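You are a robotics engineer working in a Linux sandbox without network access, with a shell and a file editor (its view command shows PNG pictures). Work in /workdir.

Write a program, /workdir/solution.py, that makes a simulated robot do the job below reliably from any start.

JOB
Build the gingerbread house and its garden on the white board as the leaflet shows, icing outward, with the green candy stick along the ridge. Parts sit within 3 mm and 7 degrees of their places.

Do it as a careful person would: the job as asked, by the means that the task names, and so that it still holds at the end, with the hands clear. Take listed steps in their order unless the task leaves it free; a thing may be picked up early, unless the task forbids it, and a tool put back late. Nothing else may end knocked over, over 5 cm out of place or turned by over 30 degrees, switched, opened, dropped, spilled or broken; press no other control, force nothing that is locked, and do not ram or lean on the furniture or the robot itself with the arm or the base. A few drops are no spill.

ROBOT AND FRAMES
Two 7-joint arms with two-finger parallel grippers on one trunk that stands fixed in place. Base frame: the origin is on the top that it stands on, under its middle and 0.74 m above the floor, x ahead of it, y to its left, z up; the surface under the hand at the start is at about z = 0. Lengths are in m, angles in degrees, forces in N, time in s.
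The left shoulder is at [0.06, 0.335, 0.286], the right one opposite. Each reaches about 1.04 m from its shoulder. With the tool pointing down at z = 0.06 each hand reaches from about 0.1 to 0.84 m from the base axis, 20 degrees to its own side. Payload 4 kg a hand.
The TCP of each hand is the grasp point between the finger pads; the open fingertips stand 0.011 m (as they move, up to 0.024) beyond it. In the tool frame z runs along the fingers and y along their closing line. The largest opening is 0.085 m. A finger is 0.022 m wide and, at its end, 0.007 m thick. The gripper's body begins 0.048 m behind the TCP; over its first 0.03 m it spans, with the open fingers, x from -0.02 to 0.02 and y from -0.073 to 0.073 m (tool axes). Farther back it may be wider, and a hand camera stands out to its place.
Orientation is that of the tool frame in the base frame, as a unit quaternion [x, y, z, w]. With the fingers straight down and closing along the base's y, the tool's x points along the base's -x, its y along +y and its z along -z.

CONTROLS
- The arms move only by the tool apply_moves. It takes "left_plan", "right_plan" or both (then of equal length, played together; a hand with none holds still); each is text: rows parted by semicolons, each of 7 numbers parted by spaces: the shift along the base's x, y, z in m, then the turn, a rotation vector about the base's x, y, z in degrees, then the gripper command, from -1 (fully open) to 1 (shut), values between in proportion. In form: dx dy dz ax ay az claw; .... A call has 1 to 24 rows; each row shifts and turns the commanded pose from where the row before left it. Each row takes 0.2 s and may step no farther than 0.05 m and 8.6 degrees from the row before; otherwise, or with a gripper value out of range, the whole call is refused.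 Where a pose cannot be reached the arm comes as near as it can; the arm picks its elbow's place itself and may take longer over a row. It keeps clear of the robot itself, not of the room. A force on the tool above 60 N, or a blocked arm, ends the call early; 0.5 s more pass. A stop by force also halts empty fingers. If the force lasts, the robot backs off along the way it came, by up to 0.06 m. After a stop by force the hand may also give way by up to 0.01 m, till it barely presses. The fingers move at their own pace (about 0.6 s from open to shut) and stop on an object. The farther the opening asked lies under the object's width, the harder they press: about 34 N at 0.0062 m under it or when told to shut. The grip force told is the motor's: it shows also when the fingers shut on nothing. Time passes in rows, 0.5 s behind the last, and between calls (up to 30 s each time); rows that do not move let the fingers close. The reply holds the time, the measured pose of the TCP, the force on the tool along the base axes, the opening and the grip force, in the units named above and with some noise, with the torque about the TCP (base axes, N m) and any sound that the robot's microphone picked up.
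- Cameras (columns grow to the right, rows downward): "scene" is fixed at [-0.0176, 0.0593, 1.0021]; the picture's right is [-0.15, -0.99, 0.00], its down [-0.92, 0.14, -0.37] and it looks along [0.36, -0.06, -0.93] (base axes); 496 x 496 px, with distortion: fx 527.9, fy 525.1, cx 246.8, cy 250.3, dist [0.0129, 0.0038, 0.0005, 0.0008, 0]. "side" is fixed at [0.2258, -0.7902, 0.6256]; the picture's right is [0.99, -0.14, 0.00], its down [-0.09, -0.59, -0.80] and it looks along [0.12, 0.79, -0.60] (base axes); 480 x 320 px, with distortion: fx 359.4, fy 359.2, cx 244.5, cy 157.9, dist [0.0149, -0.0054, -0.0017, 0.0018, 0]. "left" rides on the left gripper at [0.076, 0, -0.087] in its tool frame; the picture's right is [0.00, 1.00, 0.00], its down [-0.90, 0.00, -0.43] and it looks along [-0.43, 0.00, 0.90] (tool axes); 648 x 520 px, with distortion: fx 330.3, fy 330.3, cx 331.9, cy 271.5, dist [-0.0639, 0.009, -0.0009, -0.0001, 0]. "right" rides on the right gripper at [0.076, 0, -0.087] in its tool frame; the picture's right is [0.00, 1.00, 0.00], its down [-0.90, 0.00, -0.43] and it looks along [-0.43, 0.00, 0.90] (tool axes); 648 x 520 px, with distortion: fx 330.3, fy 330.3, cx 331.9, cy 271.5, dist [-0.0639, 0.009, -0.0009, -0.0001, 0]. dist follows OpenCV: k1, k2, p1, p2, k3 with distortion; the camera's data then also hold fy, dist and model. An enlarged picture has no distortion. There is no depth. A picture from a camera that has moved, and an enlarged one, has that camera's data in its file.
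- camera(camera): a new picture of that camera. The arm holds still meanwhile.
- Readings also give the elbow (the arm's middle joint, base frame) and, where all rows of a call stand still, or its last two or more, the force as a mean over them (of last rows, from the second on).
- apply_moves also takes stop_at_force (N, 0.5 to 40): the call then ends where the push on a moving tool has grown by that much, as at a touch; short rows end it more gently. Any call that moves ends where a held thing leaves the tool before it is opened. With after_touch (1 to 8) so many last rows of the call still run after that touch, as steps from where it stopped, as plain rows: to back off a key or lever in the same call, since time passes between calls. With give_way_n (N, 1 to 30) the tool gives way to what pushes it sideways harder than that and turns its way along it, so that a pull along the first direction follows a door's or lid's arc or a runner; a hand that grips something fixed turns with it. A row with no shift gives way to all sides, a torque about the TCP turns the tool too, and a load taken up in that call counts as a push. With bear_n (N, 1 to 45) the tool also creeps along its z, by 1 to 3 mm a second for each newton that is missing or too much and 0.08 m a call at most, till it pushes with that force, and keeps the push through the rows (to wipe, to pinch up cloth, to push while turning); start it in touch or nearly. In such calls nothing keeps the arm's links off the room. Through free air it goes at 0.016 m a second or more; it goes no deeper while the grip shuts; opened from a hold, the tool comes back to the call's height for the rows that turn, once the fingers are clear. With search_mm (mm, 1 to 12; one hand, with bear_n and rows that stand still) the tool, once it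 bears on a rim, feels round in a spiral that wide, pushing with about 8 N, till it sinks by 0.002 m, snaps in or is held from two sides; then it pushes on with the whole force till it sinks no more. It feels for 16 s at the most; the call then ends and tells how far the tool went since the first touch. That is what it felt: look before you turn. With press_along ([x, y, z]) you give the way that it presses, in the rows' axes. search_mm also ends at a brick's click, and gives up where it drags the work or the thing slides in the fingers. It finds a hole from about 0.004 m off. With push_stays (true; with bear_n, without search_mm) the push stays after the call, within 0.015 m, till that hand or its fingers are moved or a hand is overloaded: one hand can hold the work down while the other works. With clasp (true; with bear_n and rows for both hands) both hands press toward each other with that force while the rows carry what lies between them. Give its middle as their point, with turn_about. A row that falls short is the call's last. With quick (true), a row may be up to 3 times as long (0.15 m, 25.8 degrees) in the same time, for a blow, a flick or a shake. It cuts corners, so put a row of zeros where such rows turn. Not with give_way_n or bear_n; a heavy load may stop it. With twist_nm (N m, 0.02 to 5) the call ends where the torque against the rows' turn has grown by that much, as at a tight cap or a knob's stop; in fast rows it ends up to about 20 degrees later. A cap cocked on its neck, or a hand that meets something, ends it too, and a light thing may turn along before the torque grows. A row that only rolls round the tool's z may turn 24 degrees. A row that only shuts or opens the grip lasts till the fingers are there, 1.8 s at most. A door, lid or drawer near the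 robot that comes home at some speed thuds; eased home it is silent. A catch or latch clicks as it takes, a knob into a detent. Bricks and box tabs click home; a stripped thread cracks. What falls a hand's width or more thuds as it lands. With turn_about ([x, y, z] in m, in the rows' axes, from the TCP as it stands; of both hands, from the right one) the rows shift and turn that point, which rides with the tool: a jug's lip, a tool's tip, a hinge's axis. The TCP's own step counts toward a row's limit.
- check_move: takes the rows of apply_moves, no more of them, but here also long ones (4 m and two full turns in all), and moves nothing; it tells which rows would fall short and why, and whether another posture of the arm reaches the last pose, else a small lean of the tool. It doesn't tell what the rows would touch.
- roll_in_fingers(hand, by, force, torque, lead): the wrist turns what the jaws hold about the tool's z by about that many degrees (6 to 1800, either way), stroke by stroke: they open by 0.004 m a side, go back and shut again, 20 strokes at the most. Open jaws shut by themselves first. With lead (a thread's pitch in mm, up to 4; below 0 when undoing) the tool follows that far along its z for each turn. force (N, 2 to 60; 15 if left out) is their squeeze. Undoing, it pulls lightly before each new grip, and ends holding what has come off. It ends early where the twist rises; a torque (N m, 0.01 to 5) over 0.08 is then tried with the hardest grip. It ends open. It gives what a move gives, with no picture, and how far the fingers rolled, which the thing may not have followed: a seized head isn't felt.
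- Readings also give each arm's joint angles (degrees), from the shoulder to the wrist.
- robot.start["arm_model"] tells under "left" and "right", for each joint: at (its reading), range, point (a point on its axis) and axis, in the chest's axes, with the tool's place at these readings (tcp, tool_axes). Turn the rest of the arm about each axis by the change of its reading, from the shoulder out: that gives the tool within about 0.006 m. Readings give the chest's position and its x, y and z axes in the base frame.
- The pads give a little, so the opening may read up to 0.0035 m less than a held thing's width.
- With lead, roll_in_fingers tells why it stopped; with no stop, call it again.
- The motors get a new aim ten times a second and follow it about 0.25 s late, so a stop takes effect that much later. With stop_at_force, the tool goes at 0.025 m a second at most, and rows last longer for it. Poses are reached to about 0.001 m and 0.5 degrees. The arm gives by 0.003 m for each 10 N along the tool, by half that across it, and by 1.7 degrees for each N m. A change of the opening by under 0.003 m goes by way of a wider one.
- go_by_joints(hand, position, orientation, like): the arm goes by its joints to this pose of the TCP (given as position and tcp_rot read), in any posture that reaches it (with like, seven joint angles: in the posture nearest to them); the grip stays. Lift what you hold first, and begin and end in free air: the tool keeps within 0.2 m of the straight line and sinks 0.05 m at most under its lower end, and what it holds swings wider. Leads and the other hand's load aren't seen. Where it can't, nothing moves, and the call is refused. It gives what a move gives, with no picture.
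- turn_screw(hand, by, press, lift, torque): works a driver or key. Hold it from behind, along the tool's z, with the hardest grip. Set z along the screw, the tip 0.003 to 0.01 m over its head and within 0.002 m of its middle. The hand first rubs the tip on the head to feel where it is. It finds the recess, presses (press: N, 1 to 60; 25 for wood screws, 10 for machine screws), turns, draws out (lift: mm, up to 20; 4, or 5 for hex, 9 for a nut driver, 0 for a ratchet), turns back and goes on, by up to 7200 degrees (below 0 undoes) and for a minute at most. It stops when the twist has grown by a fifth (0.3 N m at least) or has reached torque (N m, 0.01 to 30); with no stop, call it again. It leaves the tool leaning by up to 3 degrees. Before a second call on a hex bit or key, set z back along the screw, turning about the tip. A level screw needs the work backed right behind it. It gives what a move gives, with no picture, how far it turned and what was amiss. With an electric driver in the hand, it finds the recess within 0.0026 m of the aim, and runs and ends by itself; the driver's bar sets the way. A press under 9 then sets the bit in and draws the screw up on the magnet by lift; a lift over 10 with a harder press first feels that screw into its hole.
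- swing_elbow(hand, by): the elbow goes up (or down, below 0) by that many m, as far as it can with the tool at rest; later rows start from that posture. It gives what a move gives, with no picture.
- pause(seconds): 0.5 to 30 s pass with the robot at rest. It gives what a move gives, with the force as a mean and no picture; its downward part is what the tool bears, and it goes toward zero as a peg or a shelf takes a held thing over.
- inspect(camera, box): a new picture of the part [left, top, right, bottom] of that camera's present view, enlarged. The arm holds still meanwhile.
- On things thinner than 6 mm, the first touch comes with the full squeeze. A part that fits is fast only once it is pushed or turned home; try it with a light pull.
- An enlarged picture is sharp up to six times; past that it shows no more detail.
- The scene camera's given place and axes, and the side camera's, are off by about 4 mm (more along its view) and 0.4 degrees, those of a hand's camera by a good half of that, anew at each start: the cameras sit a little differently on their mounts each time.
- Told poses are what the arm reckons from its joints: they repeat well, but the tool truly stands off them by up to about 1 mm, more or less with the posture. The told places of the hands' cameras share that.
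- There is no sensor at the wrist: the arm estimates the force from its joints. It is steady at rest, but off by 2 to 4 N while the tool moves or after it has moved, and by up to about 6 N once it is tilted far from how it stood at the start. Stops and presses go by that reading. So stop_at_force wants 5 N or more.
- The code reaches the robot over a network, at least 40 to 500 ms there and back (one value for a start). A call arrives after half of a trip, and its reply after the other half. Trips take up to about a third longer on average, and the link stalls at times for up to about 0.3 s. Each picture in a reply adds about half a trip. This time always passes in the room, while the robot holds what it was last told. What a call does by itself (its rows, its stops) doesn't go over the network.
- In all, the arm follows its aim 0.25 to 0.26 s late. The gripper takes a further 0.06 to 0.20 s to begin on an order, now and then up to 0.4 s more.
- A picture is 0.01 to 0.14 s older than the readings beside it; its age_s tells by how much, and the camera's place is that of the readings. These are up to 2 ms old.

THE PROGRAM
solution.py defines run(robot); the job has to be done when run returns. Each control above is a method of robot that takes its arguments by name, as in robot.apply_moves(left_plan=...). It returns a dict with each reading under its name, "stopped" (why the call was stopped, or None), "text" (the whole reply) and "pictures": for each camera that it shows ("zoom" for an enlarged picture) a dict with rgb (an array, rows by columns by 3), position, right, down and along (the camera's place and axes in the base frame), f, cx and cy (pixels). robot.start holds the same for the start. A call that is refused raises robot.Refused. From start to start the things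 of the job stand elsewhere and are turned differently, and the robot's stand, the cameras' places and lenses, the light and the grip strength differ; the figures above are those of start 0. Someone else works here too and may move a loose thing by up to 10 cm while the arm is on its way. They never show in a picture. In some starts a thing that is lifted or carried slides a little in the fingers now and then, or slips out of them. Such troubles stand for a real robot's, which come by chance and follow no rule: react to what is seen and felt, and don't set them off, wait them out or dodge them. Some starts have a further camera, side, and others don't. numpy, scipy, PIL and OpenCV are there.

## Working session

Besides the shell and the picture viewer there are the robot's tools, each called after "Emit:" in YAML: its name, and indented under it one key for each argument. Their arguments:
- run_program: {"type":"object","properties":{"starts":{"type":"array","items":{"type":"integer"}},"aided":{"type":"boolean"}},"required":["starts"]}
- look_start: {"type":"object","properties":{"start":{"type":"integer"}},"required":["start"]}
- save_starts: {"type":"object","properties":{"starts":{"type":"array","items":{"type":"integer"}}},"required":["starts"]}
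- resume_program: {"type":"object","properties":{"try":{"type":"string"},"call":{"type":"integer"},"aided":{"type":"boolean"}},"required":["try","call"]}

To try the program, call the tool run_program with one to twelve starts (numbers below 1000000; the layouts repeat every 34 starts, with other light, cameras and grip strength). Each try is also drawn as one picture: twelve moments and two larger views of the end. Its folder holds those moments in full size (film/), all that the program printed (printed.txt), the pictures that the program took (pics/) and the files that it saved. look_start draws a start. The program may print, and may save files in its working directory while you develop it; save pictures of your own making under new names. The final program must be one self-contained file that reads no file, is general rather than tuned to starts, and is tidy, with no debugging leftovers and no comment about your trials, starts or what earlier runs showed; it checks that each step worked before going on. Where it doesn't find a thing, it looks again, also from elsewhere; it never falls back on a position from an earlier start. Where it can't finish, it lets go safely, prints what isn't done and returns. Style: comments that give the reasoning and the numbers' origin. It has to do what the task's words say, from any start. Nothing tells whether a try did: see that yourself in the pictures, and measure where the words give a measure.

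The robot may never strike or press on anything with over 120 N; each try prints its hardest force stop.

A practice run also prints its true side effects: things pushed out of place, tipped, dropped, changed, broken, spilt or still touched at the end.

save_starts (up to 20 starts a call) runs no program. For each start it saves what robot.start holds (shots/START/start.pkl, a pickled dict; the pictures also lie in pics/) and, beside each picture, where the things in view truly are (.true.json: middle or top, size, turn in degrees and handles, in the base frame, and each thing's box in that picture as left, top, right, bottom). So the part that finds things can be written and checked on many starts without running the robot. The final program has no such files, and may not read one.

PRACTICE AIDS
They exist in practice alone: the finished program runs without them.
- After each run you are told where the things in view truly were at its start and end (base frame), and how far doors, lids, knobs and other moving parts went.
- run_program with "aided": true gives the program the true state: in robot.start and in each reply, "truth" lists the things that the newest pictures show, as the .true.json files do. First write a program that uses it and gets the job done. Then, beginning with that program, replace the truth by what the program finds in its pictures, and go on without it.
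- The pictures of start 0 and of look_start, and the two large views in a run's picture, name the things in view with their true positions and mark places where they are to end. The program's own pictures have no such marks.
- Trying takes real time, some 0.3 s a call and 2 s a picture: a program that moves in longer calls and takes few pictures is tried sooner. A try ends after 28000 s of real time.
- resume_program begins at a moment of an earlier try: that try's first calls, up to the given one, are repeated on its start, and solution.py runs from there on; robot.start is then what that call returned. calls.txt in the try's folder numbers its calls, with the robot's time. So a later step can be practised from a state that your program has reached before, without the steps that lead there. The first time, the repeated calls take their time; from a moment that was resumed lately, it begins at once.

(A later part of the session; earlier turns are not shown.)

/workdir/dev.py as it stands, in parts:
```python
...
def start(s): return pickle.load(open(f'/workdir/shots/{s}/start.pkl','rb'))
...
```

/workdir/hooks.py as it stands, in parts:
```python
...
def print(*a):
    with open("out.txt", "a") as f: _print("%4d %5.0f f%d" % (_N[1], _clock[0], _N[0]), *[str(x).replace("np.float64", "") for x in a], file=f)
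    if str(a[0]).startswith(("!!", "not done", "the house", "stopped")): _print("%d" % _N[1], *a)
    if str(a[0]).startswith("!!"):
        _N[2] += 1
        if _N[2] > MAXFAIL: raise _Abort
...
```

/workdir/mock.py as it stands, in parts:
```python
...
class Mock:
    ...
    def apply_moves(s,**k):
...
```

```bash
cd /workdir && cat src/a_math.py src/b_shapes.py; cat hooks.py; cat dev.py; cat lg.py
```

```text
import itertools

import cv2
import numpy as np
from numpy.linalg import inv
from scipy.ndimage import gaussian_filter1d
from scipy.sparse.csgraph import dijkstra
from scipy.spatial.transform import Rotation

HANDS = ("left", "right")


class Failed(Exception):
    """A step did not work; the text says why."""


class NoWay(Failed):
    """The planning found no way to do a step; nothing was moved."""


# ---------------------------------------------------------------- poses (4 x 4, mm and degrees)

def vec(*values):
    return np.array(values, float)


def unit(v):
    return v / np.maximum(np.linalg.norm(v, axis=-1, keepdims=True), 1e-12)


def pose(rotation, position):
    T = np.eye(4)
    T[:3, :3], T[:3, 3] = rotation, position
    return T


def shift(x=0.0, y=0.0, z=0.0):
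    return pose(np.eye(3), (x, y, z))


def turn(x=0.0, y=0.0, z=0.0):
    """The turn by this rotation vector."""
    return pose(cv2.Rodrigues(np.radians(vec(x, y, z)))[0], (0, 0, 0))


def flat(x, y, yaw, z=0.0):
    return shift(x, y, z) @ turn(z=yaw)


def small(six):
    return shift(*six[:3]) @ turn(*six[3:])


def apply(T, points):
    return points @ T[:3, :3].T + T[:3, 3]


def step(a, b):
    """Shift and rotation vector from pose a to pose b, in the axes that both are given in."""
    return np.r_[b[:3, 3] - a[:3, 3], Rotation.from_matrix(b[:3, :3] @ a[:3, :3].T).as_rotvec(degrees=True)]


def moved(T, six):
    """The pose T after such a step."""
    return pose(turn(*six[3:])[:3, :3] @ T[:3, :3], T[:3, 3] + six[:3])


def apart(a, b):
    """Distance and angle between two poses."""
    d = step(a, b)
    return np.linalg.norm(d[:3]), np.linalg.norm(d[3:])


def near(a, b, distance, angle):
    return bool(np.all(np.less(apart(a, b), (distance, angle))))


def yaw_of(T):
    return np.degrees(np.arctan2(T[1, 0], T[0, 0]))


def turns_about(axis, angles):
    """One rotation matrix for each angle (radians) about the same unit axis."""
    K = np.cross(np.eye(3), axis)
    return np.eye(3) + np.sin(angles)[:, None, None] * K + (1 - np.cos(angles))[:, None, None] * (K @ K)


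DOWN = turn(y=180)  # fingers straight down, closing along y, the camera on the side of -x
# ---------------------------------------------------------------- the kit
# All sizes were measured in close pictures of the parts. A plate's frame has x along it, z up from the
# line that it rests on, and its iced face looking along -y.

COLOURS = {"table": [(88, 112, 86)], "board": [(195, 190, 180)], "wood": [(170, 128, 72)], "ginger": [(130, 76, 38)],
           "white": [(195, 195, 190)], "yellow": [(205, 160, 25)], "paper": [(190, 178, 155)],
           "red": [(145, 28, 28)], "dark": [(40, 40, 40)], "pad": [(100, 98, 98)],
           "red candy": [(175, 135, 130), (135, 40, 35), (195, 180, 170)], "green candy": [(195, 195, 190), (45, 110, 55)],
           "room": [(60, 50, 45), (190, 190, 190), (70, 80, 120)]}
MATERIALS = list(COLOURS)
PLATE = 3.3  # half of a plate's thickness


class Shape:
    """Flat faces for drawing, with their edges for fitting, and boxes for keeping clear of it."""

    def __init__(self):
        self.faces, self.boxes, self.marks = [], [], []

    def prism(self, loops, half, material, T=np.eye(4)):
        """An outline in x and z (anticlockwise; holes after it, clockwise), this thick along y."""
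        near, far = ([apply(T, np.insert(np.array(loop, float), 1, y, 1)) for loop in loops] for y in (-half, half))
        self.faces += [(near, material), ([loop[::-1] for loop in far], material)]
        for a, b in zip(near, far):
            self.faces += [([np.array([a[k], a[k - 1], b[k - 1], b[k]])], material) for k in range(len(a))]
        return self

    def block(self, low, high, material, T=np.eye(4)):
        loop = [(low[0], low[2]), (high[0], low[2]), (high[0], high[2]), (low[0], high[2])]
        return self.prism([loop], (high[1] - low[1]) / 2, material, T @ shift(y=(high[1] + low[1]) / 2))

    def tube(self, path, radii, material, T=np.eye(4), sides=14):
        """A round body along a path in x and z."""
        path = np.insert(np.array(path, float), 1, 0, 1)
        across = np.cross(vec(0, 1, 0), unit(np.gradient(path, axis=0)))
        angles = np.linspace(0, 2 * np.pi, sides, endpoint=False)[:, None]
        rings = [apply(T, p + r * (np.cos(angles) * u + np.sin(angles) * vec(0, 1, 0)))
                 for p, u, r in zip(path, across, np.broadcast_to(radii, len(path)))]
        return self.loft(rings, material)

    def loft(self, rings, material):
        """A skin over a row of rings, which run anticlockwise as seen from the last one."""
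        self.faces += [([rings[0][::-1]], material), ([rings[-1]], material)]
        for a, b in zip(rings, rings[1:]):
            self.faces += [([np.array([a[k - 1], a[k], b[k], b[k - 1]])], material) for k in range(len(a))]
        return self

    def box(self, low, high, T=np.eye(4)):
        self.boxes.append((T @ shift(*np.add(low, high) / 2), np.subtract(high, low) / 2))
        return self

    def slabs(self, *spans):
        """Boxes of a plate's thickness, each given as half width, bottom and top."""
        for half, bottom, top in spans:
            self.box((-half, -PLATE, bottom), (half, PLATE, top))
        return self

    def thinned(self, factor):
        shape = Shape()
        shape.faces = [([loop * (1, factor, 1) for loop in loops], material) for loops, material in self.faces]
        shape.boxes = self.boxes
        return shape.finish()

    def finish(self):
        self.normals = np.array([unit(np.cross(f[0], np.roll(f[0], -1, 0)).sum(0)) for f, _ in self.faces])
        self.offsets = np.array([n @ f[0][0] for n, (f, _) in zip(self.normals, self.faces)])
        self.materials = np.array([MATERIALS.index(m) for _, m in self.faces])
        found = {}
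        for i, (loops, _) in enumerate(self.faces):
            for loop in loops:
                for a, b in zip(loop, np.roll(loop, -1, 0)):
                    found.setdefault(frozenset((tuple(a.round(3)), tuple(b.round(3)))), []).append((a, b, i))
        pairs = [e for e in found.values() if len(e) == 2]
        self.edges = np.array([e[0][:2] for e in pairs])
        self.edge_faces = np.array([(e[0][2], e[1][2]) for e in pairs])
        self.sharp = (self.normals[self.edge_faces[:, 0]] * self.normals[self.edge_faces[:, 1]]).sum(1) < 0.6
        self.corners = np.unique(self.edges.reshape(-1, 3), axis=0)
        self.middle = (self.corners.min(0) + self.corners.max(0)) / 2
        self.radius = np.linalg.norm(self.corners - self.middle, axis=1).max()
        return self


def mirrored(half):
    """The whole outline from its right half, given from the bottom up."""
    left = [(-x, z) for x, z in half[::-1] if x > 0]
    return list(half) + left


def arc(x, z, radius, start, end, count):
    angles = np.radians(np.linspace(start, end, count))
    return list(zip(x + radius * np.cos(angles), z + radius * np.sin(angles)))


def rounded(x, z, radius, middle=0.0):
    """A rectangle of these half sizes with round corners."""
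    return mirrored(arc(x - radius, middle - z + radius, radius, -90, 0, 4)
                    + arc(x - radius, middle + z - radius, radius, 0, 90, 4))


def tab(half):
    return [(half - 1.5, -10), (half, -8), (half, 0)]


APEX = 105.5  # the gables' peak over the board; their slopes fall at 45 degrees
SLOPE = shift(z=APEX) @ turn(y=45)  # x down the right-hand slope, z out of it


def gable(doorway):
    lug = apply(SLOPE, vec((61, 0, 0), (61, 0, 7.5), (59.5, 0, 10), (48.5, 0, 10), (47, 0, 7.5), (47, 0, 0)))
    half = [(35, 0), (36.2, 2.5), (36.2, 29.5), (43.8, 29.5), (43.8, 2.5), (45, 0), (56, 0), (56, APEX - 56)]
    half = doorway + half + [(x, z) for x, _, z in lug] + [(0, APEX)]
    shape = Shape().prism([mirrored(half)], PLATE, "ginger").slabs((56, 0, APEX - 56))
    shape.box((0, -PLATE, -66), (66, PLATE, 0), SLOPE)
    for side in (np.eye(4), turn(z=180)):
        shape.box((60, -PLATE, -30), (79, PLATE, 0), side @ SLOPE).box((47, -PLATE, 0), (61, PLATE, 10), side @ SLOPE)
    return shape.finish()


def kit():
    boughs = [(31, 0), (31, 4), (19, 24.2), (24.7, 24.2), (14, 45), (18.7, 45)]
    wall = tab(25) + [(60, 0), (60, 59), (50, 59), (48.8, 56.5), (48.8, 29.5), (41.2, 29.5), (41.2, 56.5), (40, 59)]
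    fence = tab(18) + [(28, 0), (28, 26), (21, 34), (14, 26), (7, 34), (0, 26)]
    tabbed = tab(15) + boughs + [(9.6, 62), (5, 62), (3.8, 59.5), (3.8, 31)]
    pointed = [(3.8, 31), (3.8, 2.5), (5, 0)] + boughs + [(0, 80)]
    lug_holes = [[(x - 4.2, 29), (x - 4.2, 44.4), (x + 4.2, 44.4), (x + 4.2, 29)] for x in (-45, 45)]
    hook = [(11 - x, z) for x, z in arc(0, 65.5, 11, 0, 185, 9)] + [(21.7, 62), (21.5, 60)]
    ball = np.radians(np.linspace(11, 172, 11))
    return {
        "wall": Shape().prism([mirrored(wall)], PLATE, "ginger").slabs((60, 0, 59), (25, -10, 0)).finish(),
        "door gable": gable(arc(0, 28, 13, 84, 0, 6) + [(13, 0)]),
        "window gable": gable([]),
        "roof": Shape().prism([rounded(68, 45, 3, 45)] + lug_holes, PLATE, "ginger").slabs((68, 0, 90)).finish(),
        "door": Shape().prism([mirrored(tab(11) + [(16, 0)] + arc(0, 30, 16, 0, 82, 6))], PLATE, "ginger")
                       .prism([mirrored([(13.1, 2)] + arc(0, 30, 13.1, 0, 82, 6))], 0.1, "red", shift(y=-PLATE - 0.1))
                       .slabs((16, 0, 38), (11, -10, 46)).finish(),
        "fence": Shape().prism([mirrored(fence)], PLATE, "ginger").slabs((28, 0, 34), (18, -10, 0)).finish(),
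        "tabbed tree": Shape().prism([mirrored(tabbed)], PLATE, "ginger")
                              .slabs((15, -10, 0), (31, 0, 14), (25, 14, 34), (19, 34, 53), (14, 53, 62)).finish(),
        "pointed tree": Shape().prism([mirrored(pointed)], PLATE, "ginger")
                               .slabs((31, 0, 14), (25, 14, 34), (19, 34, 53), (14, 53, 66), (7, 66, 80)).finish(),
        # The round parts stand on their origin. A cane's hook points along x.
        "cane": Shape().tube([(0, 0), (0, 63.5)] + hook, [4, 4] + [4.2] * 10 + [3.2], "red candy")
                       .box((-4, -4, 0), (4, 4, 70)).box((-4, -4, 59), (26.2, 4, 81)).finish(),
        "stick": Shape().tube([(0, 0), (0, 130)], 5.5, "green candy").box((-5.5, -5.5, 0), (5.5, 5.5, 130)).finish(),
        "lollipop": Shape().tube([(0, 0), (0, 54.3)], 2.5, "white")
                           .tube([(0, z) for z in 67 - 13 * np.cos(ball)], 13 * np.sin(ball), "yellow")
                           .box((-2.5, -2.5, 0), (2.5, 2.5, 55)).box((-12, -12, 55), (12, 12, 79)).finish(),
    }


# The openings in the board and the racks. Slots: middle, yaw and half length. Holes: middle and radius.
SLOTS = {"board": [(-65, 25, 90, 25.6), (15, 25, 90, 25.6), (85, 35, 0, 15.6), (-25, -30, 0, 11.6),
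                   (-79, -82, 0, 18.6), (29, -82, 0, 18.6)],
         "large rack": [(0, 46 * k - 115, 0, half) for k, half in enumerate((25.6, 25.6, 56.6, 56.6, 68.6, 68.6))],
         "small rack": [(-30, 46 * k - 115, 0, half) for k, half in enumerate((11.6, 18.6, 18.6, 15.6, 31.6))]}
HOLES = {"board": [(-55, -58, 4.4), (5, -58, 4.4), (95, -60, 3)], "large rack": [],
         "small rack": [(45, -110, 3), (45, -50, 4.4), (45, 10, 4.4), (45, 70, 6)]}
REST_HEIGHT = {"board": 20, "large rack": 22, "small rack": 22, "leaflet": 0}


def slab(kind, half_x, half_y, radius, fillet, material):
    """The board or a rack, with its corners and edges rounded; its origin is the middle of its top."""
    height = REST_HEIGHT[kind]
    profile = arc(-fillet, fillet - height, fillet, -90, 0, 4) + arc(-fillet, -fillet, fillet, 0, 90, 4)
    shape = Shape().loft([np.insert(rounded(half_x + out, half_y + out, radius + out), 2, z, 1) for out, z in profile], material)
    # The openings look dark from the foot of their 1.2 mm chamfer on.
    shape.marks = [apply(flat(x, y, yaw, -1.2), vec((-1, -1, 0), (1, -1, 0), (1, 1, 0), (-1, 1, 0)) * (half, 3.8, 0))
                   for x, y, yaw, half in SLOTS[kind]]
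    shape.marks += [np.insert(np.array(arc(x, y, r, 0, 330, 12)), 2, -1.2, 1) for x, y, r in HOLES[kind]]
    return shape.box((-half_x, -half_y, -height), (half_x, half_y, 0)).finish()


SHAPES = kit()
SHAPES["board"] = slab("board", 130, 100, 5, 2, "board")
SHAPES["large rack"] = slab("large rack", 80, 135, 4, 1, "wood")
SHAPES["small rack"] = slab("small rack", 75, 135, 4, 1, "wood")
# The leaflet is A3 and leans back by 30 degrees on a stand; its origin is the middle of its lower edge.
SHAPES["leaflet"] = (Shape().block((-210, 0, 0), (210, 4, 297), "paper", turn(x=-30))
                     .box((-210, 0, 0), (210, 6, 297), turn(x=-30)).box((-210, 140, 0), (210, 200, 240))
                     .box((-210, 70, 0), (210, 140, 120)).finish())

# Where the kit's parts stand in the racks: in a row 46 mm apart, on their shoulders or 11 mm deep.
RACK_PLACES = {
    "large rack": [("wall", shift(0, -115)), ("wall", shift(0, -69)),
                   ("door gable", shift(0, -23, -11)), ("window gable", shift(0, 23, -11)),
                   ("roof", shift(0, 69, -11)), ("roof", shift(0, 115, -11))],
    "small rack": [("door", shift(-30, -115)), ("fence", shift(-30, -69)), ("fence", shift(-30, -23)),
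                   ("tabbed tree", shift(-30, 23)), ("pointed tree", shift(-30, 69, -11)),
                   ("cane", flat(45, -50, 90, -18) @ turn(y=2.5)), ("cane", flat(45, 10, 90, -18) @ turn(y=2.5)),
                   ("stick", shift(45, 70, -18))],
}


def finger_tip(width):
    """How far the fingertips stand beyond the TCP: each finger swings on a link 57.1 mm long."""
    return np.sqrt(57.1 ** 2 - (width / 2 - 5) ** 2) - 32.5


def finger_links(width):
    """The inner and the outer link of the finger on the +y side: a frame with z along it, length and half width."""
    inner, tip = width / 2, finger_tip(width)
    elbow = (np.interp(width, (0, 25, 85), (55, 58, 61)), np.interp(width, (0, 25, 85), (-60, -66, -85)))
    for a, b, half in (((inner + 8.2, tip - 43), (13.2, -75), 19), ((inner + 25, tip - 49), elbow, 7.5)):
        y, z = np.subtract(b, a)
        yield shift(0, *a) @ turn(x=np.degrees(np.arctan2(-y, z))), np.hypot(y, z), half


def finger_pads(width):
    shape, tip = Shape(), finger_tip(width)
    outline = mirrored([(11, tip - 37.5)] + arc(6, tip - 5, 5, 0, 90, 4))
    for side in (1, -1):
        shape.prism([outline], 0.5, "dark", shift(y=side * (width / 2 + 0.5)))
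        shape.prism([outline], 2.8, "pad", shift(y=side * (width / 2 + 3.81)))
    return shape.finish()


def finger_bodies(width):
    """What else of the gripper its own camera sees; drawn a little large, since it only hides things."""
    shape, inner, tip = Shape(), width / 2, finger_tip(width)
    for side in (np.eye(4), turn(z=180)):
        shape.block((-8, inner + 6.5, tip - 45), (8, inner + 14, tip - 6), "dark", side)
        shape.block((-8, inner + 6.5, tip - 56), (8, inner + 31, tip - 38), "dark", side)
        for frame, length, half in finger_links(width):
            shape.block((-half, -7, -6), (half, 7, length + 6), "dark", side @ frame)
    return shape.block((-14, -25, -70), (14, 25, -45), "dark").finish()


# ---- development hooks
RESUME, LIMIT, MAXFAIL, AFTER = None, 1500, 7, None
import pickle as _pk, os as _os, time as _time, sys as _sys, types as _types
np.set_printoptions(precision=2, suppress=True, linewidth=200)
_os.makedirs("fits", exist_ok=True); _os.makedirs("state", exist_ok=True)
_fit, _call, _install, _print, _N, _clock = Hands.fit, Hands.call, Job.install, print, [0, 0, 0], [0.0]
class _Abort(BaseException): pass
def print(*a):
    with open("out.txt", "a") as f: _print("%4d %5.0f f%d" % (_N[1], _clock[0], _N[0]), *[str(x).replace("np.float64", "") for x in a], file=f)
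    if str(a[0]).startswith(("!!", "not done", "the house", "stopped")): _print("%d" % _N[1], *a)
    if str(a[0]).startswith("!!"):
        _N[2] += 1
        if _N[2] > MAXFAIL: raise _Abort
_m = _types.ModuleType("sol"); _sys.modules["sol"] = _m
for _c in (Room, Arm, Thing, Shape, View, Chain, Seat):
    _c.__module__ = "sol"; setattr(_m, _c.__name__, _c)
_named = {**{("shape", k): v for k, v in SHAPES.items()}, **{("seat", s.name): s for g in STEPS for s in g}}
_ids = {id(v): k for k, v in _named.items()}
def _dump(obj, path):
    p = _pk.Pickler(open(path, "wb")); p.persistent_id = lambda o: _ids.get(id(o)); p.dump(obj)
def _load(path):
    p = _pk.Unpickler(open(path, "rb")); p.persistent_load = _named.get; return p.load()
View.__getstate__ = lambda v: {**v.__dict__, "rgb": v.rgb.astype(np.uint8)}
View.__setstate__ = lambda v, d: v.__dict__.update(d, rgb=d["rgb"].astype(np.float32))
def _overlay(fit, k, scale=1.5):
    e = fit.edges[k]; im = cv2.resize(e.view.rgb[:, :, ::-1].astype(np.uint8), None, fx=scale, fy=scale, interpolation=cv2.INTER_CUBIC)
    for p, ww, d in zip(e.pixels, fit.matches[k][1], e.distinct):
        c = ((0, 255, 0) if ww > 0.12 else (0, 0, 255)) if d else ((255, 255, 0) if ww > 0.12 else (255, 0, 255))
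        cv2.circle(im, tuple(np.round(((p + .5) * scale - .5) * 16).astype(int)), int(8 * scale), c, -1, cv2.LINE_AA, 4)
    return cv2.copyMakeBorder(im, 0, max(780 - im.shape[0], 0), 0, 0, 0)[:780]
def _fit2(self, views, loose, widths, *a, **k):
    keep = views[0].arm is not None or views[0].f > 700
    if keep:
        _N[0] += 1
        _dump((self.room, views, loose, widths, a, k), "fits/%03d.pkl" % _N[0])
    fit = _fit(self, views, loose, widths, *a, **k)
    if keep:
        cv2.imwrite("fits/%03d.jpg" % _N[0], np.hstack([_overlay(fit, j) for j in range(len(views))]))
    return fit
def _call2(self, control, **a):
    robot = self.robot
    class Spy:
        def __getattr__(_, name):
            def f(**k):
                _N[1] += 1
                r = getattr(robot, name)(**k); _clock[0] = r.get("clock", _clock[0])
                with open("log.txt", "a") as o: o.write("%d %s %s\n -> %s\n" % (_N[1], name, str(k)[:300], r.get("text")))
                if name == "go_by_joints" or "sound" in r.get("text", ""): print("   *", name, [l for l in r["text"].splitlines() if "sound" in l], r.get("stopped"))
                return r
            return f
    if _clock[0] > LIMIT: raise _Abort
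    self.robot = Spy()
    try: return _call(self, control, **a)
    finally: self.robot = robot
def _save(self):
    _dump((self.room, self.scene, self.scene_error, _N[:2]), "state/%03d.pkl" % _N[1])
def _install2(self, *a):
    _save(self); return _install(self, *a)
_look_over = Survey.look_over
def _look_over2(self):
    _save(self); return _look_over(self)
Hands.fit, Hands.call, Job.install, Survey.look_over = _fit2, _call2, _install2, _look_over2
_run = run
def run(robot):
    t0 = _time.time()
    if RESUME:
        def init(self, robot):
            self.robot = robot; self.room, self.scene, self.scene_error, _N[:2] = _load(RESUME)
        Job.__init__, Job.survey = init, AFTER or (lambda self: None)
    try:
        _run(robot)
    except _Abort:
        _print("ABORT")
    except Exception:
        import traceback
        print(traceback.format_exc()); _print("CRASH", traceback.format_exc()[-300:])
    print("real", round(_time.time() - t0), "cpu", round(_time.process_time()))
import glob,pickle,time,json,sys
for _f in sorted(glob.glob('/workdir/src/*.py')): exec(compile(open(_f).read(),_f,'exec'))
np.set_printoptions(precision=2,suppress=True,linewidth=200)
def overlay(fit,k=0,scale=2,flip=False):
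    e=fit.edges[k]; im=cv2.resize(e.view.rgb[:,:,::-1].astype(np.uint8),None,fx=scale,fy=scale,interpolation=cv2.INTER_CUBIC)
    m,w=fit.matches[k]
    for p,ww,d in zip(e.pixels,w,e.distinct):
        c=((0,255,0) if ww>0.12 else (0,0,255)) if d else ((255,255,0) if ww>0.12 else (255,0,255))
        cv2.circle(im,tuple(np.round(((p+.5)*scale-.5)*16).astype(int)),int(8*scale),c,-1,cv2.LINE_AA,4)
    return np.ascontiguousarray(im[::-1,::-1]) if flip else im
def tool(st,h): return pose(Rotation.from_quat(st[h+'_tcp_rot']).as_matrix(),1000*np.array(st[h+'_position']))
from mont import mont
def start(s): return pickle.load(open(f'/workdir/shots/{s}/start.pkl','rb'))
def truth_list(s):
    out={}
    for f in glob.glob(f'/workdir/shots/{s}/pics/*.true.json'):
        for t in json.load(open(f))['things']: out[(t['name'],tuple(t['centre']))]=t
    return list(out.values())
def truth(things):
    """poses of board, racks, lollipop"""
    by={}
    for t in things: by.setdefault(t['name'],[]).append(t)
    c=lambda t:1000*np.array(t['centre'])
    R={}
    if 'slotted house board' in by: t=by['slotted house board'][0]; R['board']=flat(*c(t)[:2],t['yaw'],20)
    for n,off in (('gingerbread door gable',(0,23)),('gingerbread window gable',(0,-23))):
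        if n in by: t=by[n][0]; R['large rack']=flat(*c(t)[:2],t['yaw'],22)@shift(*off)
    for n,off in (('gingerbread door piece',(30,115)),('pointed tree half',(30,-69)),('tabbed tree half',(30,-23))):
        if n in by: t=by[n][0]; R['small rack']=flat(*c(t)[:2],t['yaw'],22)@shift(*off)
    if 'lollipop' in by: R['lolli']=by['lollipop'][0]
    return R
def lolli_pose(t):
    c=1000*np.array(t['centre'])
    if t['tilt']<30 or t['tilt']>150: return shift(*c)@turn(x=180)@shift(z=-40)
    a=np.radians(t['yaw']-90); z=vec(np.cos(a)*.988,np.sin(a)*.988,.156)
    return level(pose(np.c_[z,z,z],c-40*z))
def true_room(s):
    S=start(s); R=truth(truth_list(s)); room=Room(S); room.unknown=[]
    for k in ('board','large rack','small rack'): room.things[k]=Thing(k,R[k])
    room.things['leaflet']=Thing('leaflet',pickle.load(open('/workdir/leaflets.pkl','rb'))[s])
    for k,pl in RACK_PLACES.items(): room.parts+=[Thing(n,T,room.things[k],rack_seat(k,n,T)) for n,T in pl]
    if 'lolli' in R: room.parts.append(Thing('lollipop',lolli_pose(R['lolli'])))
    for a in room.arms: a.q=a.parked.copy(); a.T=a.chain.forward(a.q)[0][0]
    return room
def sub(p,*pairs):
    p='/workdir/src/'+p; s=open(p).read()
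    for a,b in pairs:
        assert s.count(a)==1,(p,s.count(a),a); s=s.replace(a,b)
    open(p,'w').write(s)
import types as _types
_m=_types.ModuleType('sol'); sys.modules['sol']=_m
for _c in (Room,Arm,Thing,Shape,View,Chain,Seat): setattr(_m,_c.__name__,_c)
def load_fit(run,n):
    room,views,loose,widths,k=pickle.load(open(glob.glob(f'/workdir/runs/{run:03d}_*/fits/{n:03d}.pkl')[0],'rb'))
    for v in views: v.rgb=v.rgb.astype(np.float32)
    H=Job.__new__(Job); H.room=room
    return H,views,loose,widths,k
def load_room(run,s,n):
    room,views,loose,widths,k=pickle.load(open(f'/workdir/runs/{run:03d}_start{s}/fits/{n:03d}.pkl','rb'))
    for v in views: v.rgb=v.rgb.astype(np.float32)
    for t in list(room.things.values())+room.parts: t.shape=SHAPES[t.kind]
    H=Job.__new__(Job); H.room=room
    return H,views,loose,widths,k
SEATS={s.name:s for g in STEPS for s in g}

_named = {**{("shape", k): v for k, v in SHAPES.items()}, **{("seat", s.name): s for g in STEPS for s in g}}
def _load(path):
    p = pickle.Unpickler(open(path, "rb")); p.persistent_load = _named.get; return p.load()
View.__setstate__ = lambda v, d: v.__dict__.update(d, rgb=d["rgb"].astype(np.float32))
def rundir(run,s=None): return glob.glob(f'/workdir/runs/{run:03d}_start{"*" if s is None else s}')[0]
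def lf(run,s,n):
    room,views,loose,widths,*rest=_load(f'{rundir(run,s)}/fits/{n:03d}.pkl')
    if not hasattr(room,'unknown'): room.unknown=[]
    if not hasattr(room,'backdrop'): room.backdrop=Room(start(s%34)).backdrop
    for t in list(room.things.values())+room.parts: t.shape=SHAPES[t.kind]
    H=Job.__new__(Job); H.room=room
    return H,views,loose,widths,rest
def ls(run,s,n):
    H=Job.__new__(Job); H.room,H.scene,H.scene_error,_=_load(f'{rundir(run,s)}/state/{n:03d}.pkl'); return H
import sys,re,glob
def calls(run,s):
    t=open(f'/workdir/runs/{run:03d}_start{s}/log.txt').read()
    out={}
    for m in re.finditer(r'^(\d+) (\w+) (\{.*?)\n -> (.*?)(?=^\d+ \w+ \{|\Z)',t,re.S|re.M):
        out[int(m[1])]=(m[2],m[3],m[4])
    return out
if __name__=='__main__':
    c=calls(int(sys.argv[1]),int(sys.argv[2])); pat=sys.argv[3]
    for a in sys.argv[4:]:
        lo,_,hi=a.partition('-')
        for n in range(int(lo),int(hi or lo)+1):
            k,args,text=c[n]
            print(n,k,' | '.join(l.replace('left_','l ').replace('right_','r ') for l in text.splitlines() if re.search(pat,l) or not re.match(r'(left|right|chest|clock)',l)))
```

```bash
cd /workdir && ls runs/033_start104 | head -20; grep -l "exp.txt" *.py runs/033_start104/*.py 2>/dev/null; for f in $(grep -l "exp.txt" runs/033_start104/*.py 2>/dev/null); do tail -45 $f; done; grep -n "apply_moves" runs/033_start104/log.txt | sed -n 40,52p | cut -c1-330
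```

```text
calls.txt
exp.txt
film
film.png
fits
log.txt
out.txt
pics
printed.txt
solution.py
state
t68.py
runs/033_start104/solution.py
        def init(self, robot):
            self.robot = robot; self.room, self.scene, self.scene_error, _N[:2] = _load(RESUME)
        Job.__init__, Job.survey = init, AFTER or (lambda self: None)
    try:
        _run(robot)
    except _Abort:
        _print("ABORT")
    except Exception:
        import traceback
        print(traceback.format_exc()); _print("CRASH", traceback.format_exc()[-300:])
    print("real", round(_time.time() - t0), "cpu", round(_time.process_time()))

def run(robot):
    global LIMIT
    LIMIT = 1e9
    job = Job(robot); job.survey(); room = job.room
    Grasp.opening = lambda self, picking: 85
    rng = np.random.default_rng(int(robot.start["left_position"][0] * 1e4))
    def experiment(self, arm, width, soft):
        W, h = width, arm.name
        def rows(ws, dz=0.0):
            return {h + "_plan": ";".join("0 0 %.5f 0 0 0 %.5f" % (dz * (-1) ** k * (k < 2), 1 - 2 * w / 85) for k, w in enumerate(ws))}
        for n in range(330):
            kind = "ABCDEF"[rng.integers(6)]
            asked = W - 2
            op = min(W + {"A": 5, "C": 55}.get(kind, 20), 85)
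            r0 = robot.apply_moves(**rows([op]))
            if r0["stopped"] or abs(r0[h + "_gripper_width"] * 1000 - op) > 1.5: r0 = robot.apply_moves(**rows([op]))
            if kind in "ABC": plan = rows([asked])
            if kind == "D": plan = rows(np.linspace(op, asked, 7)[1:])
            if kind == "E": plan = rows(np.linspace(op, asked, 21)[1:])
            if kind == "F": plan = rows([asked] * 4, 0.0006)
            r = robot.apply_moves(**plan); p = robot.pause(seconds=1.5)
            w, F = p[h + "_gripper_width"] * 1000, p[h + "_grasp_force"]
            with open("exp.txt", "a") as f:
                _print(kind, "%.1f %.1f %.2f %.1f %.1f %.1f %.1f" % (asked, r0[h + "_gripper_width"] * 1000, r["clock"] - r0["clock"], r[h + "_gripper_width"] * 1000, r[h + "_grasp_force"], w, F),
                       int(bool(r["stopped"])), int(bool(p["stopped"])), file=f)
            if F < 1.2 and w < asked + 0.7: W -= 0.7
            if W < 20: break
        raise _Abort
    Hands.grip = experiment
    door = next(p for p in room.parts if p.kind == "door")
    picks = room.picks(door, door.T, [g for g in GRASPS["door"] if g.width == 32 and apply(g.T, vec(0, 0, 24))[2] > 12], door.seat)
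    try: job.take(door, min(picks, key=lambda s: s.cost + s.grasp.cost))
    except _Abort: pass
```

```bash
cd /workdir && for s in 104 107 109 110 111 112 113 114 116 122 126 128; do echo "== $s"; grep -E " grip | paused " runs/032_start$s/out.txt | awk '{ if ($4=="paused" || ($5>20 && $5<60)) print }' | head -20; done
```

```text
== 104
 138   302 f48  grip 32 30.0 29.6 0.6
 140   304 f48  grip 32 29.2 29.6 0.0
 142   307 f48  grip 32 28.4 27.9 25.9
 143   310 f48  paused 28.8 0.0
 145   313 f48  grip 32 27.6 28.3 1.2
 148   318 f48  grip 32 26.8 27.5 1.9
 199   419 f103  grip 32 30.0 30.4 0.7
 201   422 f103  grip 32 29.2 30.0 0.5
 203   424 f103  grip 32 28.4 29.2 1.0
 205   427 f103  grip 32 27.6 28.3 0.7
 207   430 f103  grip 32 26.8 27.5 0.8
 209   432 f103  grip 32 26.0 27.3 4.4
== 107
 143   306 f55  grip 32 30.0 31.2 3.6
 318   655 f125  grip 30.4 24.4 30.0 18.3
 367   738 f140  grip 30.4 24.4 30.0 18.8
== 109
 208   397 f90  grip 32 30.0 31.1 2.4
 356   644 f143  grip 56 54.0 55.1 1.3
 358   647 f143  grip 56 53.2 54.8 3.0
 435   766 f170  grip 30.4 24.4 30.0 12.8
 479   845 f188  grip 30.4 24.4 30.0 12.0
== 110
 130   230 f48  grip 32 30.0 29.9 0.2
 132   232 f48  grip 32 29.2 29.7 1.6
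== 111
 143   290 f48  grip 32 30.0 31.2 3.2
 210   405 f68  grip 32 30.0 31.2 3.0
 404   767 f139  grip 30.4 24.4 30.1 14.1
 430   823 f148  grip 30.4 24.4 30.1 13.7
 468   873 f160  grip 26 20 24.3 8.8
== 112
 132   241 f48  grip 32 30.0 31.3 4.3
 266   453 f103  grip 56 54.0 53.9 5.5
 319   557 f123  grip 30.4 24.4 30.1 20.4
 339   589 f132  grip 30.4 24.4 30.1 20.1
 364   636 f139  grip 26 20 23.9 12.4
== 113
 158   281 f62  grip 32 30.0 31.2 2.8
 327   560 f115  grip 56 54.0 54.8 1.8
 380   635 f136  grip 56 54.0 55.2 1.7
 432   718 f155  grip 30.4 24.4 30.0 16.4
== 114
 163   330 f57  grip 32 30.0 31.3 2.9
 374   667 f141  grip 30.4 24.4 30.0 13.5
 400   715 f150  grip 30.4 24.4 30.0 13.4
== 116
 159   292 f56  grip 32 30.0 31.2 3.7
 297   522 f108  grip 56 54.0 51.5 20.9
 298   525 f108  paused 54.8 1.6
== 122
 165   337 f72  grip 32 30.0 31.3 2.9
== 126
 180   403 f92  grip 32 30.0 31.1 2.4
 371   813 f172  grip 30.4 24.4 30.0 15.3
 402   888 f183  grip 30.4 24.4 30.0 16.0
 442   964 f199  grip 30.4 24.4 30.0 15.7
 491  1054 f217  grip 30.4 24.4 30.0 15.6
 593  1292 f248  grip 30.4 24.4 30.0 15.8
== 128
 157   295 f57  grip 32 30.0 31.1 3.6
 352   646 f127  grip 30.4 24.4 30.0 20.1
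 376   696 f136  grip 30.4 24.4 30.0 20.3
 401   752 f143  grip 26 20 24.4 16.1
```

```bash
cd /workdir && for r in 026 027 028 029 030 031 032; do for d in runs/${r}_start*; do grep -E " grip " $d/out.txt | awk -v d=$d '{ if ($5>6.4 && $5<7) {n++; if ($8>8) {b++; s=s" "$1":"$7"/"$8}} } END {if (n) print d, n, b+0, s}'; done; done
```

```text
runs/029_start100 10 0 
runs/029_start101 4 0 
runs/029_start102 12 0 
runs/029_start103 13 0 
runs/029_start104 10 0 
runs/029_start105 6 0 
runs/029_start106 5 0 
runs/029_start107 7 0 
runs/030_start102 16 0 
runs/030_start108 28 0 
runs/030_start109 12 0 
runs/030_start110 8 0 
runs/030_start111 17 0 
runs/030_start112 15 0 
runs/030_start113 22 0 
runs/030_start114 7 0 
runs/030_start115 19 0 
runs/030_start116 13 0 
runs/032_start104 7 0 
runs/032_start107 11 2  74:6.5/23.1 120:6.0/23.0
runs/032_start109 22 1  412:6.3/16.9
runs/032_start110 6 1  82:6.4/24.2
runs/032_start111 16 0 
runs/032_start112 14 1  62:5.6/29.0
runs/032_start113 31 0 
runs/032_start114 18 0 
runs/032_start116 14 0 
runs/032_start122 11 0 
runs/032_start126 17 0 
runs/032_start128 16 0 grep: runs/026_start*/out.txt: No such file or directory
```

```bash
cd /workdir && grep -n -A26 "def fingers" runs/030_start111/solution.py; grep -E " grip " runs/030_start1{08,11}/out.txt | head -50
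```

```text
1519:    def fingers(self, arm, opening):
1520-        arm.claw = 1 - 2 * opening / 85
1521-        self.play(arm, [arm.T, arm.T])
1522-
1523-    def grip(self, arm, width, soft):
1524-        """Closes on a thing this wide, and tells whether it is there. Candy is hard; gingerbread keeps a dent.
1525-
1526-        The fingers press with about 5 N for each mm that they are sent under the thing's width, but that
1527-        scatters by 3 N from one grip to the next. Sent under 6 mm they come with the full squeeze.
1528-        """
1529-        opening, gentle = arm.width, soft and width > 6.4
1530-        for attempt in range(6):
1531-            asked = max(width - 1.4 - 0.2 * attempt, 6.2) if gentle else max(width - 6, 0)
1532-            if attempt:
1533-                self.fingers(arm, opening)
1534-            self.fingers(arm, asked)
1535-            print(" grip", width, round(asked, 1), round(arm.width, 1), arm.grip)
1536-            if arm.grip > 2.2 or not gentle:
1537-                break
1538-        if asked == 6.2 and arm.grip > 15:
1539-            self.fingers(arm, 0)  # the plate is flattened now, and would fall out of that opening
1540-        return max(width - 3.5, 2) < arm.width < width + 2 and arm.grip > 1.5
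1541-
1542-    def back_off(self, arm):
1543-        """Draws the open fingers straight back, slowly while they are beside the part."""
1544-        self.slide(arm, arm.T @ shift(z=-10), arm.T @ shift(z=-BACK), pace=12)
1545-
runs/030_start108/out.txt:  41   110 f13  grip 6.6 6.2 6.7 1.7
runs/030_start108/out.txt:  43   112 f13  grip 6.6 6.2 6.7 1.9
runs/030_start108/out.txt:  45   115 f13  grip 6.6 6.2 6.7 1.9
runs/030_start108/out.txt:  47   117 f13  grip 6.6 6.2 6.7 1.6
runs/030_start108/out.txt:  49   119 f13  grip 6.6 6.2 6.7 2.1
runs/030_start108/out.txt:  51   122 f13  grip 6.6 6.2 6.7 2.7
runs/030_start108/out.txt:  71   157 f20  grip 6.6 6.2 6.7 2.6
runs/030_start108/out.txt:  94   203 f27  grip 6.6 6.2 7.3 2.7
runs/030_start108/out.txt: 118   254 f34  grip 6.6 6.2 6.7 3.6
runs/030_start108/out.txt: 137   290 f41  grip 6.6 6.2 6.7 0.9
runs/030_start108/out.txt: 139   293 f41  grip 6.6 6.2 6.7 2.5
runs/030_start108/out.txt: 159   329 f48  grip 32 30.6 31.6 1.5
runs/030_start108/out.txt: 161   331 f48  grip 32 30.4 31.6 1.8
runs/030_start108/out.txt: 163   334 f48  grip 32 30.2 31.6 2.2
runs/030_start108/out.txt: 165   336 f48  grip 32 30.0 31.6 1.9
runs/030_start108/out.txt: 167   339 f48  grip 32 29.8 30.8 7.3
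runs/030_start108/out.txt: 186   370 f55  grip 6.6 6.2 6.7 1.4
runs/030_start108/out.txt: 188   373 f55  grip 6.6 6.2 6.7 1.7
runs/030_start108/out.txt: 190   375 f55  grip 6.6 6.2 6.7 2.0
runs/030_start108/out.txt: 192   378 f55  grip 6.6 6.2 6.7 2.0
runs/030_start108/out.txt: 194   380 f55  grip 6.6 6.2 6.7 2.5
runs/030_start108/out.txt: 213   414 f62  grip 6.6 6.2 6.7 2.2
runs/030_start108/out.txt: 215   416 f62  grip 6.6 6.2 6.7 1.9
runs/030_start108/out.txt: 217   419 f62  grip 6.6 6.2 6.7 2.7
runs/030_start108/out.txt: 240   467 f69  grip 6.6 6.2 6.7 2.6
runs/030_start108/out.txt: 259   498 f76  grip 6.6 6.2 6.7 2.7
runs/030_start108/out.txt: 283   551 f83  grip 11 5 10.9 11.3
runs/030_start108/out.txt: 307   605 f90  grip 6.6 6.2 6.7 2.0
runs/030_start108/out.txt: 309   607 f90  grip 6.6 6.2 6.7 1.9
runs/030_start108/out.txt: 311   610 f90  grip 6.6 6.2 6.7 2.8
runs/030_start108/out.txt: 333   652 f97  grip 6.6 6.2 6.7 1.1
runs/030_start108/out.txt: 335   654 f97  grip 6.6 6.2 6.7 2.2
runs/030_start108/out.txt: 337   657 f97  grip 6.6 6.2 6.7 2.2
runs/030_start108/out.txt: 339   659 f97  grip 6.6 6.2 6.7 2.8
runs/030_start108/out.txt: 365   721 f104  grip 30.4 24.4 30.0 12.1
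runs/030_start108/out.txt: 387   763 f111  grip 30.4 24.4 30.0 12.0
runs/030_start108/out.txt: 416   836 f121  grip 26 20 24.4 7.4
runs/030_start108/out.txt: 442   883 f134  grip 26 20 24.9 9.0
runs/030_start111/out.txt:  41   100 f13  grip 6.6 6.2 6.7 2.1
runs/030_start111/out.txt:  43   102 f13  grip 6.6 6.2 6.7 3.0
runs/030_start111/out.txt:  62   131 f20  grip 6.6 6.2 6.7 3.1
runs/030_start111/out.txt:  84   171 f27  grip 6.6 6.2 6.7 2.7
runs/030_start111/out.txt: 118   238 f40  grip 6.6 6.2 6.7 3.6
runs/030_start111/out.txt: 142   290 f47  grip 32 30.6 31.7 2.0
runs/030_start111/out.txt: 144   292 f47  grip 32 30.4 31.7 1.6
runs/030_start111/out.txt: 146   294 f47  grip 32 30.2 31.2 1.3
runs/030_start111/out.txt: 148   296 f47  grip 32 30.0 31.2 2.1
runs/030_start111/out.txt: 150   299 f47  grip 32 29.8 31.2 1.7
runs/030_start111/out.txt: 152   301 f47  grip 32 29.6 31.2 2.7
runs/030_start111/out.txt: 192   390 f60  grip 32 30.6 30.1 20.6
```

```bash
cd /workdir && python lg.py 32 104 'clock|left_gripper|left_grasp|right_gripper|right_grasp' 136-148 | cut -c1-420; python lg.py 32 110 'clock|left_gripper|left_grasp|right_gripper|right_grasp' 80-84 128-132| cut -c1-420;  python lg.py 32 116 'clock|left_gripper|left_grasp|right_gripper|right_grasp' 295-299| cut -c1-420; python lg.py 32 107 'clock|left_gripper|left_grasp|right_gripper|right_grasp' 72-75 118-121| cut -c1-420
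```

```text
136 apply_moves clock: 298.7 | l gripper_width: 0.0525 | l grasp_force: 0.1 | r gripper_width: 0.0128 | r grasp_force: 0.1
137 apply_moves clock: 301.1 | l gripper_width: 0.0328 | l grasp_force: 0.1 | r gripper_width: 0.0128 | r grasp_force: 0.0 | stopped in row 1 (left hand): the held thing left the tool; the commanded pose is now the measured one
138 apply_moves clock: 302.1 | l gripper_width: 0.0296 | l grasp_force: 0.6 | r gripper_width: 0.0128 | r grasp_force: 0.0
139 apply_moves clock: 303.3 | l gripper_width: 0.0527 | l grasp_force: 0.1 | r gripper_width: 0.0128 | r grasp_force: 0.0
140 apply_moves clock: 304.5 | l gripper_width: 0.0296 | l grasp_force: 0.0 | r gripper_width: 0.0128 | r grasp_force: 0.2
141 apply_moves clock: 306.0 | l gripper_width: 0.0527 | l grasp_force: 0.0 | r gripper_width: 0.0128 | r grasp_force: 0.1
142 apply_moves clock: 307.2 | l gripper_width: 0.0279 | l grasp_force: 25.9 | r gripper_width: 0.0128 | r grasp_force: 0.1
143 pause clock: 310.0 | l gripper_width: 0.0288 | l grasp_force: 0.0 | r gripper_width: 0.0128 | r grasp_force: 0.0
144 apply_moves clock: 311.4 | l gripper_width: 0.0527 | l grasp_force: 0.1 | r gripper_width: 0.0128 | r grasp_force: 0.0
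145 apply_moves clock: 312.8 | l gripper_width: 0.0283 | l grasp_force: 1.2 | r gripper_width: 0.0128 | r grasp_force: 0.0
146 apply_moves clock: 314.3 | l gripper_width: 0.0531 | l grasp_force: 0.1 | r gripper_width: 0.0128 | r grasp_force: 0.0
147 apply_moves clock: 316.6 | l gripper_width: 0.0275 | l grasp_force: 1.0 | r gripper_width: 0.0128 | r grasp_force: 0.0 | stopped in row 1 (left hand): the held thing left the tool; the commanded pose is now the measured one
148 apply_moves clock: 317.7 | l gripper_width: 0.0275 | l grasp_force: 1.9 | r gripper_width: 0.0128 | r grasp_force: 0.1
80 apply_moves clock: 147.4 | l gripper_width: 0.0851 | l grasp_force: 0.0 | r gripper_width: 0.0177 | r grasp_force: 0.0
81 apply_moves clock: 148.4 | l gripper_width: 0.0851 | l grasp_force: 0.1 | r gripper_width: 0.0177 | r grasp_force: 0.0
82 apply_moves clock: 149.5 | l gripper_width: 0.0851 | l grasp_force: 0.1 | r gripper_width: 0.0064 | r grasp_force: 24.2
83 apply_moves clock: 150.3 | l gripper_width: 0.0851 | l grasp_force: 0.0 | r gripper_width: 0.006 | r grasp_force: 24.6
84 apply_moves clock: 152.2 | l gripper_width: 0.0851 | l grasp_force: 0.1 | r gripper_width: 0.006 | r grasp_force: 24.6
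128 apply_moves clock: 227.5 | l gripper_width: 0.0524 | l grasp_force: 0.0 | r gripper_width: 0.0129 | r grasp_force: 0.0
129 apply_moves clock: 229.6 | l gripper_width: 0.0299 | l grasp_force: 0.5 | r gripper_width: 0.0129 | r grasp_force: 0.1 | stopped in row 1 (left hand): the held thing left the tool; the commanded pose is now the measured one
130 apply_moves clock: 230.3 | l gripper_width: 0.0299 | l grasp_force: 0.2 | r gripper_width: 0.0129 | r grasp_force: 0.1
131 apply_moves clock: 231.4 | l gripper_width: 0.0529 | l grasp_force: 0.0 | r gripper_width: 0.0129 | r grasp_force: 0.0
132 apply_moves clock: 232.5 | l gripper_width: 0.0297 | l grasp_force: 1.6 | r gripper_width: 0.0129 | r grasp_force: 0.1
295 apply_moves clock: 520.2 | l gripper_width: 0.0765 | l grasp_force: 0.1 | r gripper_width: 0.0127 | r grasp_force: 0.1
296 apply_moves clock: 521.2 | l gripper_width: 0.0765 | l grasp_force: 0.0 | r gripper_width: 0.0127 | r grasp_force: 0.0
297 apply_moves clock: 522.5 | l gripper_width: 0.0515 | l grasp_force: 20.9 | r gripper_width: 0.0127 | r grasp_force: 0.0
298 pause clock: 525.1 | l gripper_width: 0.0548 | l grasp_force: 1.6 | r gripper_width: 0.0127 | r grasp_force: 0.0
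299 apply_moves clock: 525.9 | l gripper_width: 0.0548 | l grasp_force: 1.1 | r gripper_width: 0.0127 | r grasp_force: 0.0 | stopped in row 1 (left hand): the held thing left the tool; the commanded pose is now the measured one
72 apply_moves clock: 167.0 | l gripper_width: 0.0852 | l grasp_force: 0.1 | r gripper_width: 0.0175 | r grasp_force: 0.0
73 apply_moves clock: 168.2 | l gripper_width: 0.0852 | l grasp_force: 0.1 | r gripper_width: 0.0175 | r grasp_force: 0.0
74 apply_moves clock: 169.7 | l gripper_width: 0.0852 | l grasp_force: 0.1 | r gripper_width: 0.0065 | r grasp_force: 23.1
75 apply_moves clock: 170.8 | l gripper_width: 0.0852 | l grasp_force: 0.1 | r gripper_width: 0.0065 | r grasp_force: 22.9
118 apply_moves clock: 260.2 | l gripper_width: 0.0173 | l grasp_force: 0.1 | r gripper_width: 0.0127 | r grasp_force: 0.1
119 apply_moves clock: 261.5 | l gripper_width: 0.0173 | l grasp_force: 0.1 | r gripper_width: 0.0127 | r grasp_force: 0.2
120 apply_moves clock: 264.1 | l gripper_width: 0.006 | l grasp_force: 23.0 | r gripper_width: 0.0127 | r grasp_force: 0.0
121 apply_moves clock: 265.2 | l gripper_width: 0.006 | l grasp_force: 23.5 | r gripper_width: 0.0127 | r grasp_force: 0.1
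```

```bash
cd /workdir && cat > t68.py <<'E'
import numpy as np, collections
for s in (104,110,102,111,116):
    R=[l.split() for l in open(f'runs/033_start{s}/exp.txt')]
    print(s)
    for k in 'ABCF':
        d=np.array([float(r[3]) for r in R if r[0]==k])
        print('  ',k,dict(sorted(collections.Counter(d.round(1).tolist()).items())))
    print('   F late', [(r[4],r[5],r[6],r[7]) for r in R if r[0]=='F' and abs(float(r[4])-float(r[6]))>0.35])
E
python t68.py; cat runs/033_start104/printed.txt | tail -5
```

```text
104
   A {1.1: 1, 1.2: 35, 1.3: 9, 1.4: 5, 1.7: 3, 1.8: 1}
   B {1.2: 16, 1.3: 15, 1.4: 19, 1.5: 4, 1.6: 1}
   C {1.3: 1, 1.4: 5, 1.5: 5, 1.6: 40, 1.7: 7, 1.8: 1, 2.5: 1, 2.6: 1}
   F {1.7: 2, 1.8: 11, 1.9: 2, 2.0: 25, 2.1: 5, 2.2: 3}
   F late [('26.9', '2.0', '27.3', '1.6'), ('26.9', '2.1', '27.3', '2.0')]
110
   A {0.9: 16, 1.0: 24, 1.1: 2, 1.2: 2, 1.3: 1, 1.6: 2, 1.7: 1}
   B {0.9: 11, 1.0: 13, 1.1: 16, 1.2: 13, 1.3: 1, 1.4: 1}
   C {1.1: 5, 1.2: 8, 1.3: 10, 1.4: 23, 1.5: 2, 1.6: 4, 1.7: 2, 2.3: 1}
   F {1.5: 10, 1.6: 12, 1.7: 17, 1.8: 12, 2.0: 2, 2.3: 1}
   F late []
102
   A {1.0: 10, 1.1: 38, 1.2: 1, 1.3: 3, 1.6: 3, 1.7: 1, 1.8: 1}
   B {1.0: 3, 1.1: 18, 1.2: 5, 1.3: 16, 1.4: 3, 2.1: 1}
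   C {1.2: 4, 1.3: 14, 1.4: 8, 1.5: 16, 1.6: 1, 1.7: 2, 1.9: 5}
   F {1.6: 4, 1.7: 20, 1.8: 2, 1.9: 32, 2.0: 1, 2.1: 2}
   F late [('27.4', '1.3', '27.8', '0.8')]
111
   A {1.0: 30, 1.1: 11, 1.2: 5, 1.3: 1, 1.4: 1, 1.5: 2, 1.6: 1}
   B {1.0: 15, 1.1: 8, 1.2: 30, 1.3: 5, 1.4: 1}
   C {1.2: 13, 1.3: 8, 1.4: 11, 1.5: 12, 1.6: 1, 1.7: 1, 1.9: 3, 2.0: 3, 2.1: 1, 2.2: 3, 2.3: 1, 2.6: 1}
   F {1.6: 13, 1.7: 7, 1.8: 24, 1.9: 4, 2.3: 1}
   F late [('31.2', '2.0', '31.7', '2.9')]
116
   A {0.9: 7, 1.0: 33, 1.1: 3, 1.2: 3, 1.4: 1, 1.6: 1}
   B {0.9: 1, 1.0: 17, 1.1: 3, 1.2: 35, 1.4: 1}
   C {1.1: 2, 1.2: 17, 1.3: 7, 1.4: 27, 1.5: 1, 1.6: 3, 1.7: 1}
   F {1.5: 1, 1.6: 24, 1.7: 2, 1.8: 27, 2.0: 3}
   F late [('30.0', '0.9', '29.5', '2.0')]
```

```bash
cd /workdir && cat > solution.py <<'E'
import numpy as np
def run(robot):
    rng = np.random.default_rng(int(robot.start["left_position"][0] * 1e4))
    sign = [1]
    def rows(ws, dz=0.0):
        sign[0] *= -1 if dz else 1
        text = ";".join("0 0 %.5f 0 0 0 %.5f" % (dz * sign[0] * (k == 0), 1 - 2 * w / 85) for k, w in enumerate(ws))
        return {"left_plan": text, "right_plan": text}
    def w(r): return "%.1f %.1f" % (r["left_gripper_width"] * 1000, r["right_gripper_width"] * 1000)
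    with open("exp.txt", "w") as f:
        for n in range(650):
            step = (3.3, 7, 22)[rng.integers(3)]
            kind = "MG"[rng.integers(3) == 0]
            r0 = robot.apply_moves(**rows([30 + step] * 3))
            r = robot.apply_moves(**rows([30], 0.0006 * (kind == "M")))
            p = robot.pause(seconds=0.5); q = robot.pause(seconds=0.5)
            print(kind, step, w(r0), "%.1f" % (r["clock"] - r0["clock"]), w(r), w(p), w(q), "%.1f" % (q["clock"] - r["clock"]), file=f, flush=True)
E
```

```text
(no output)
```

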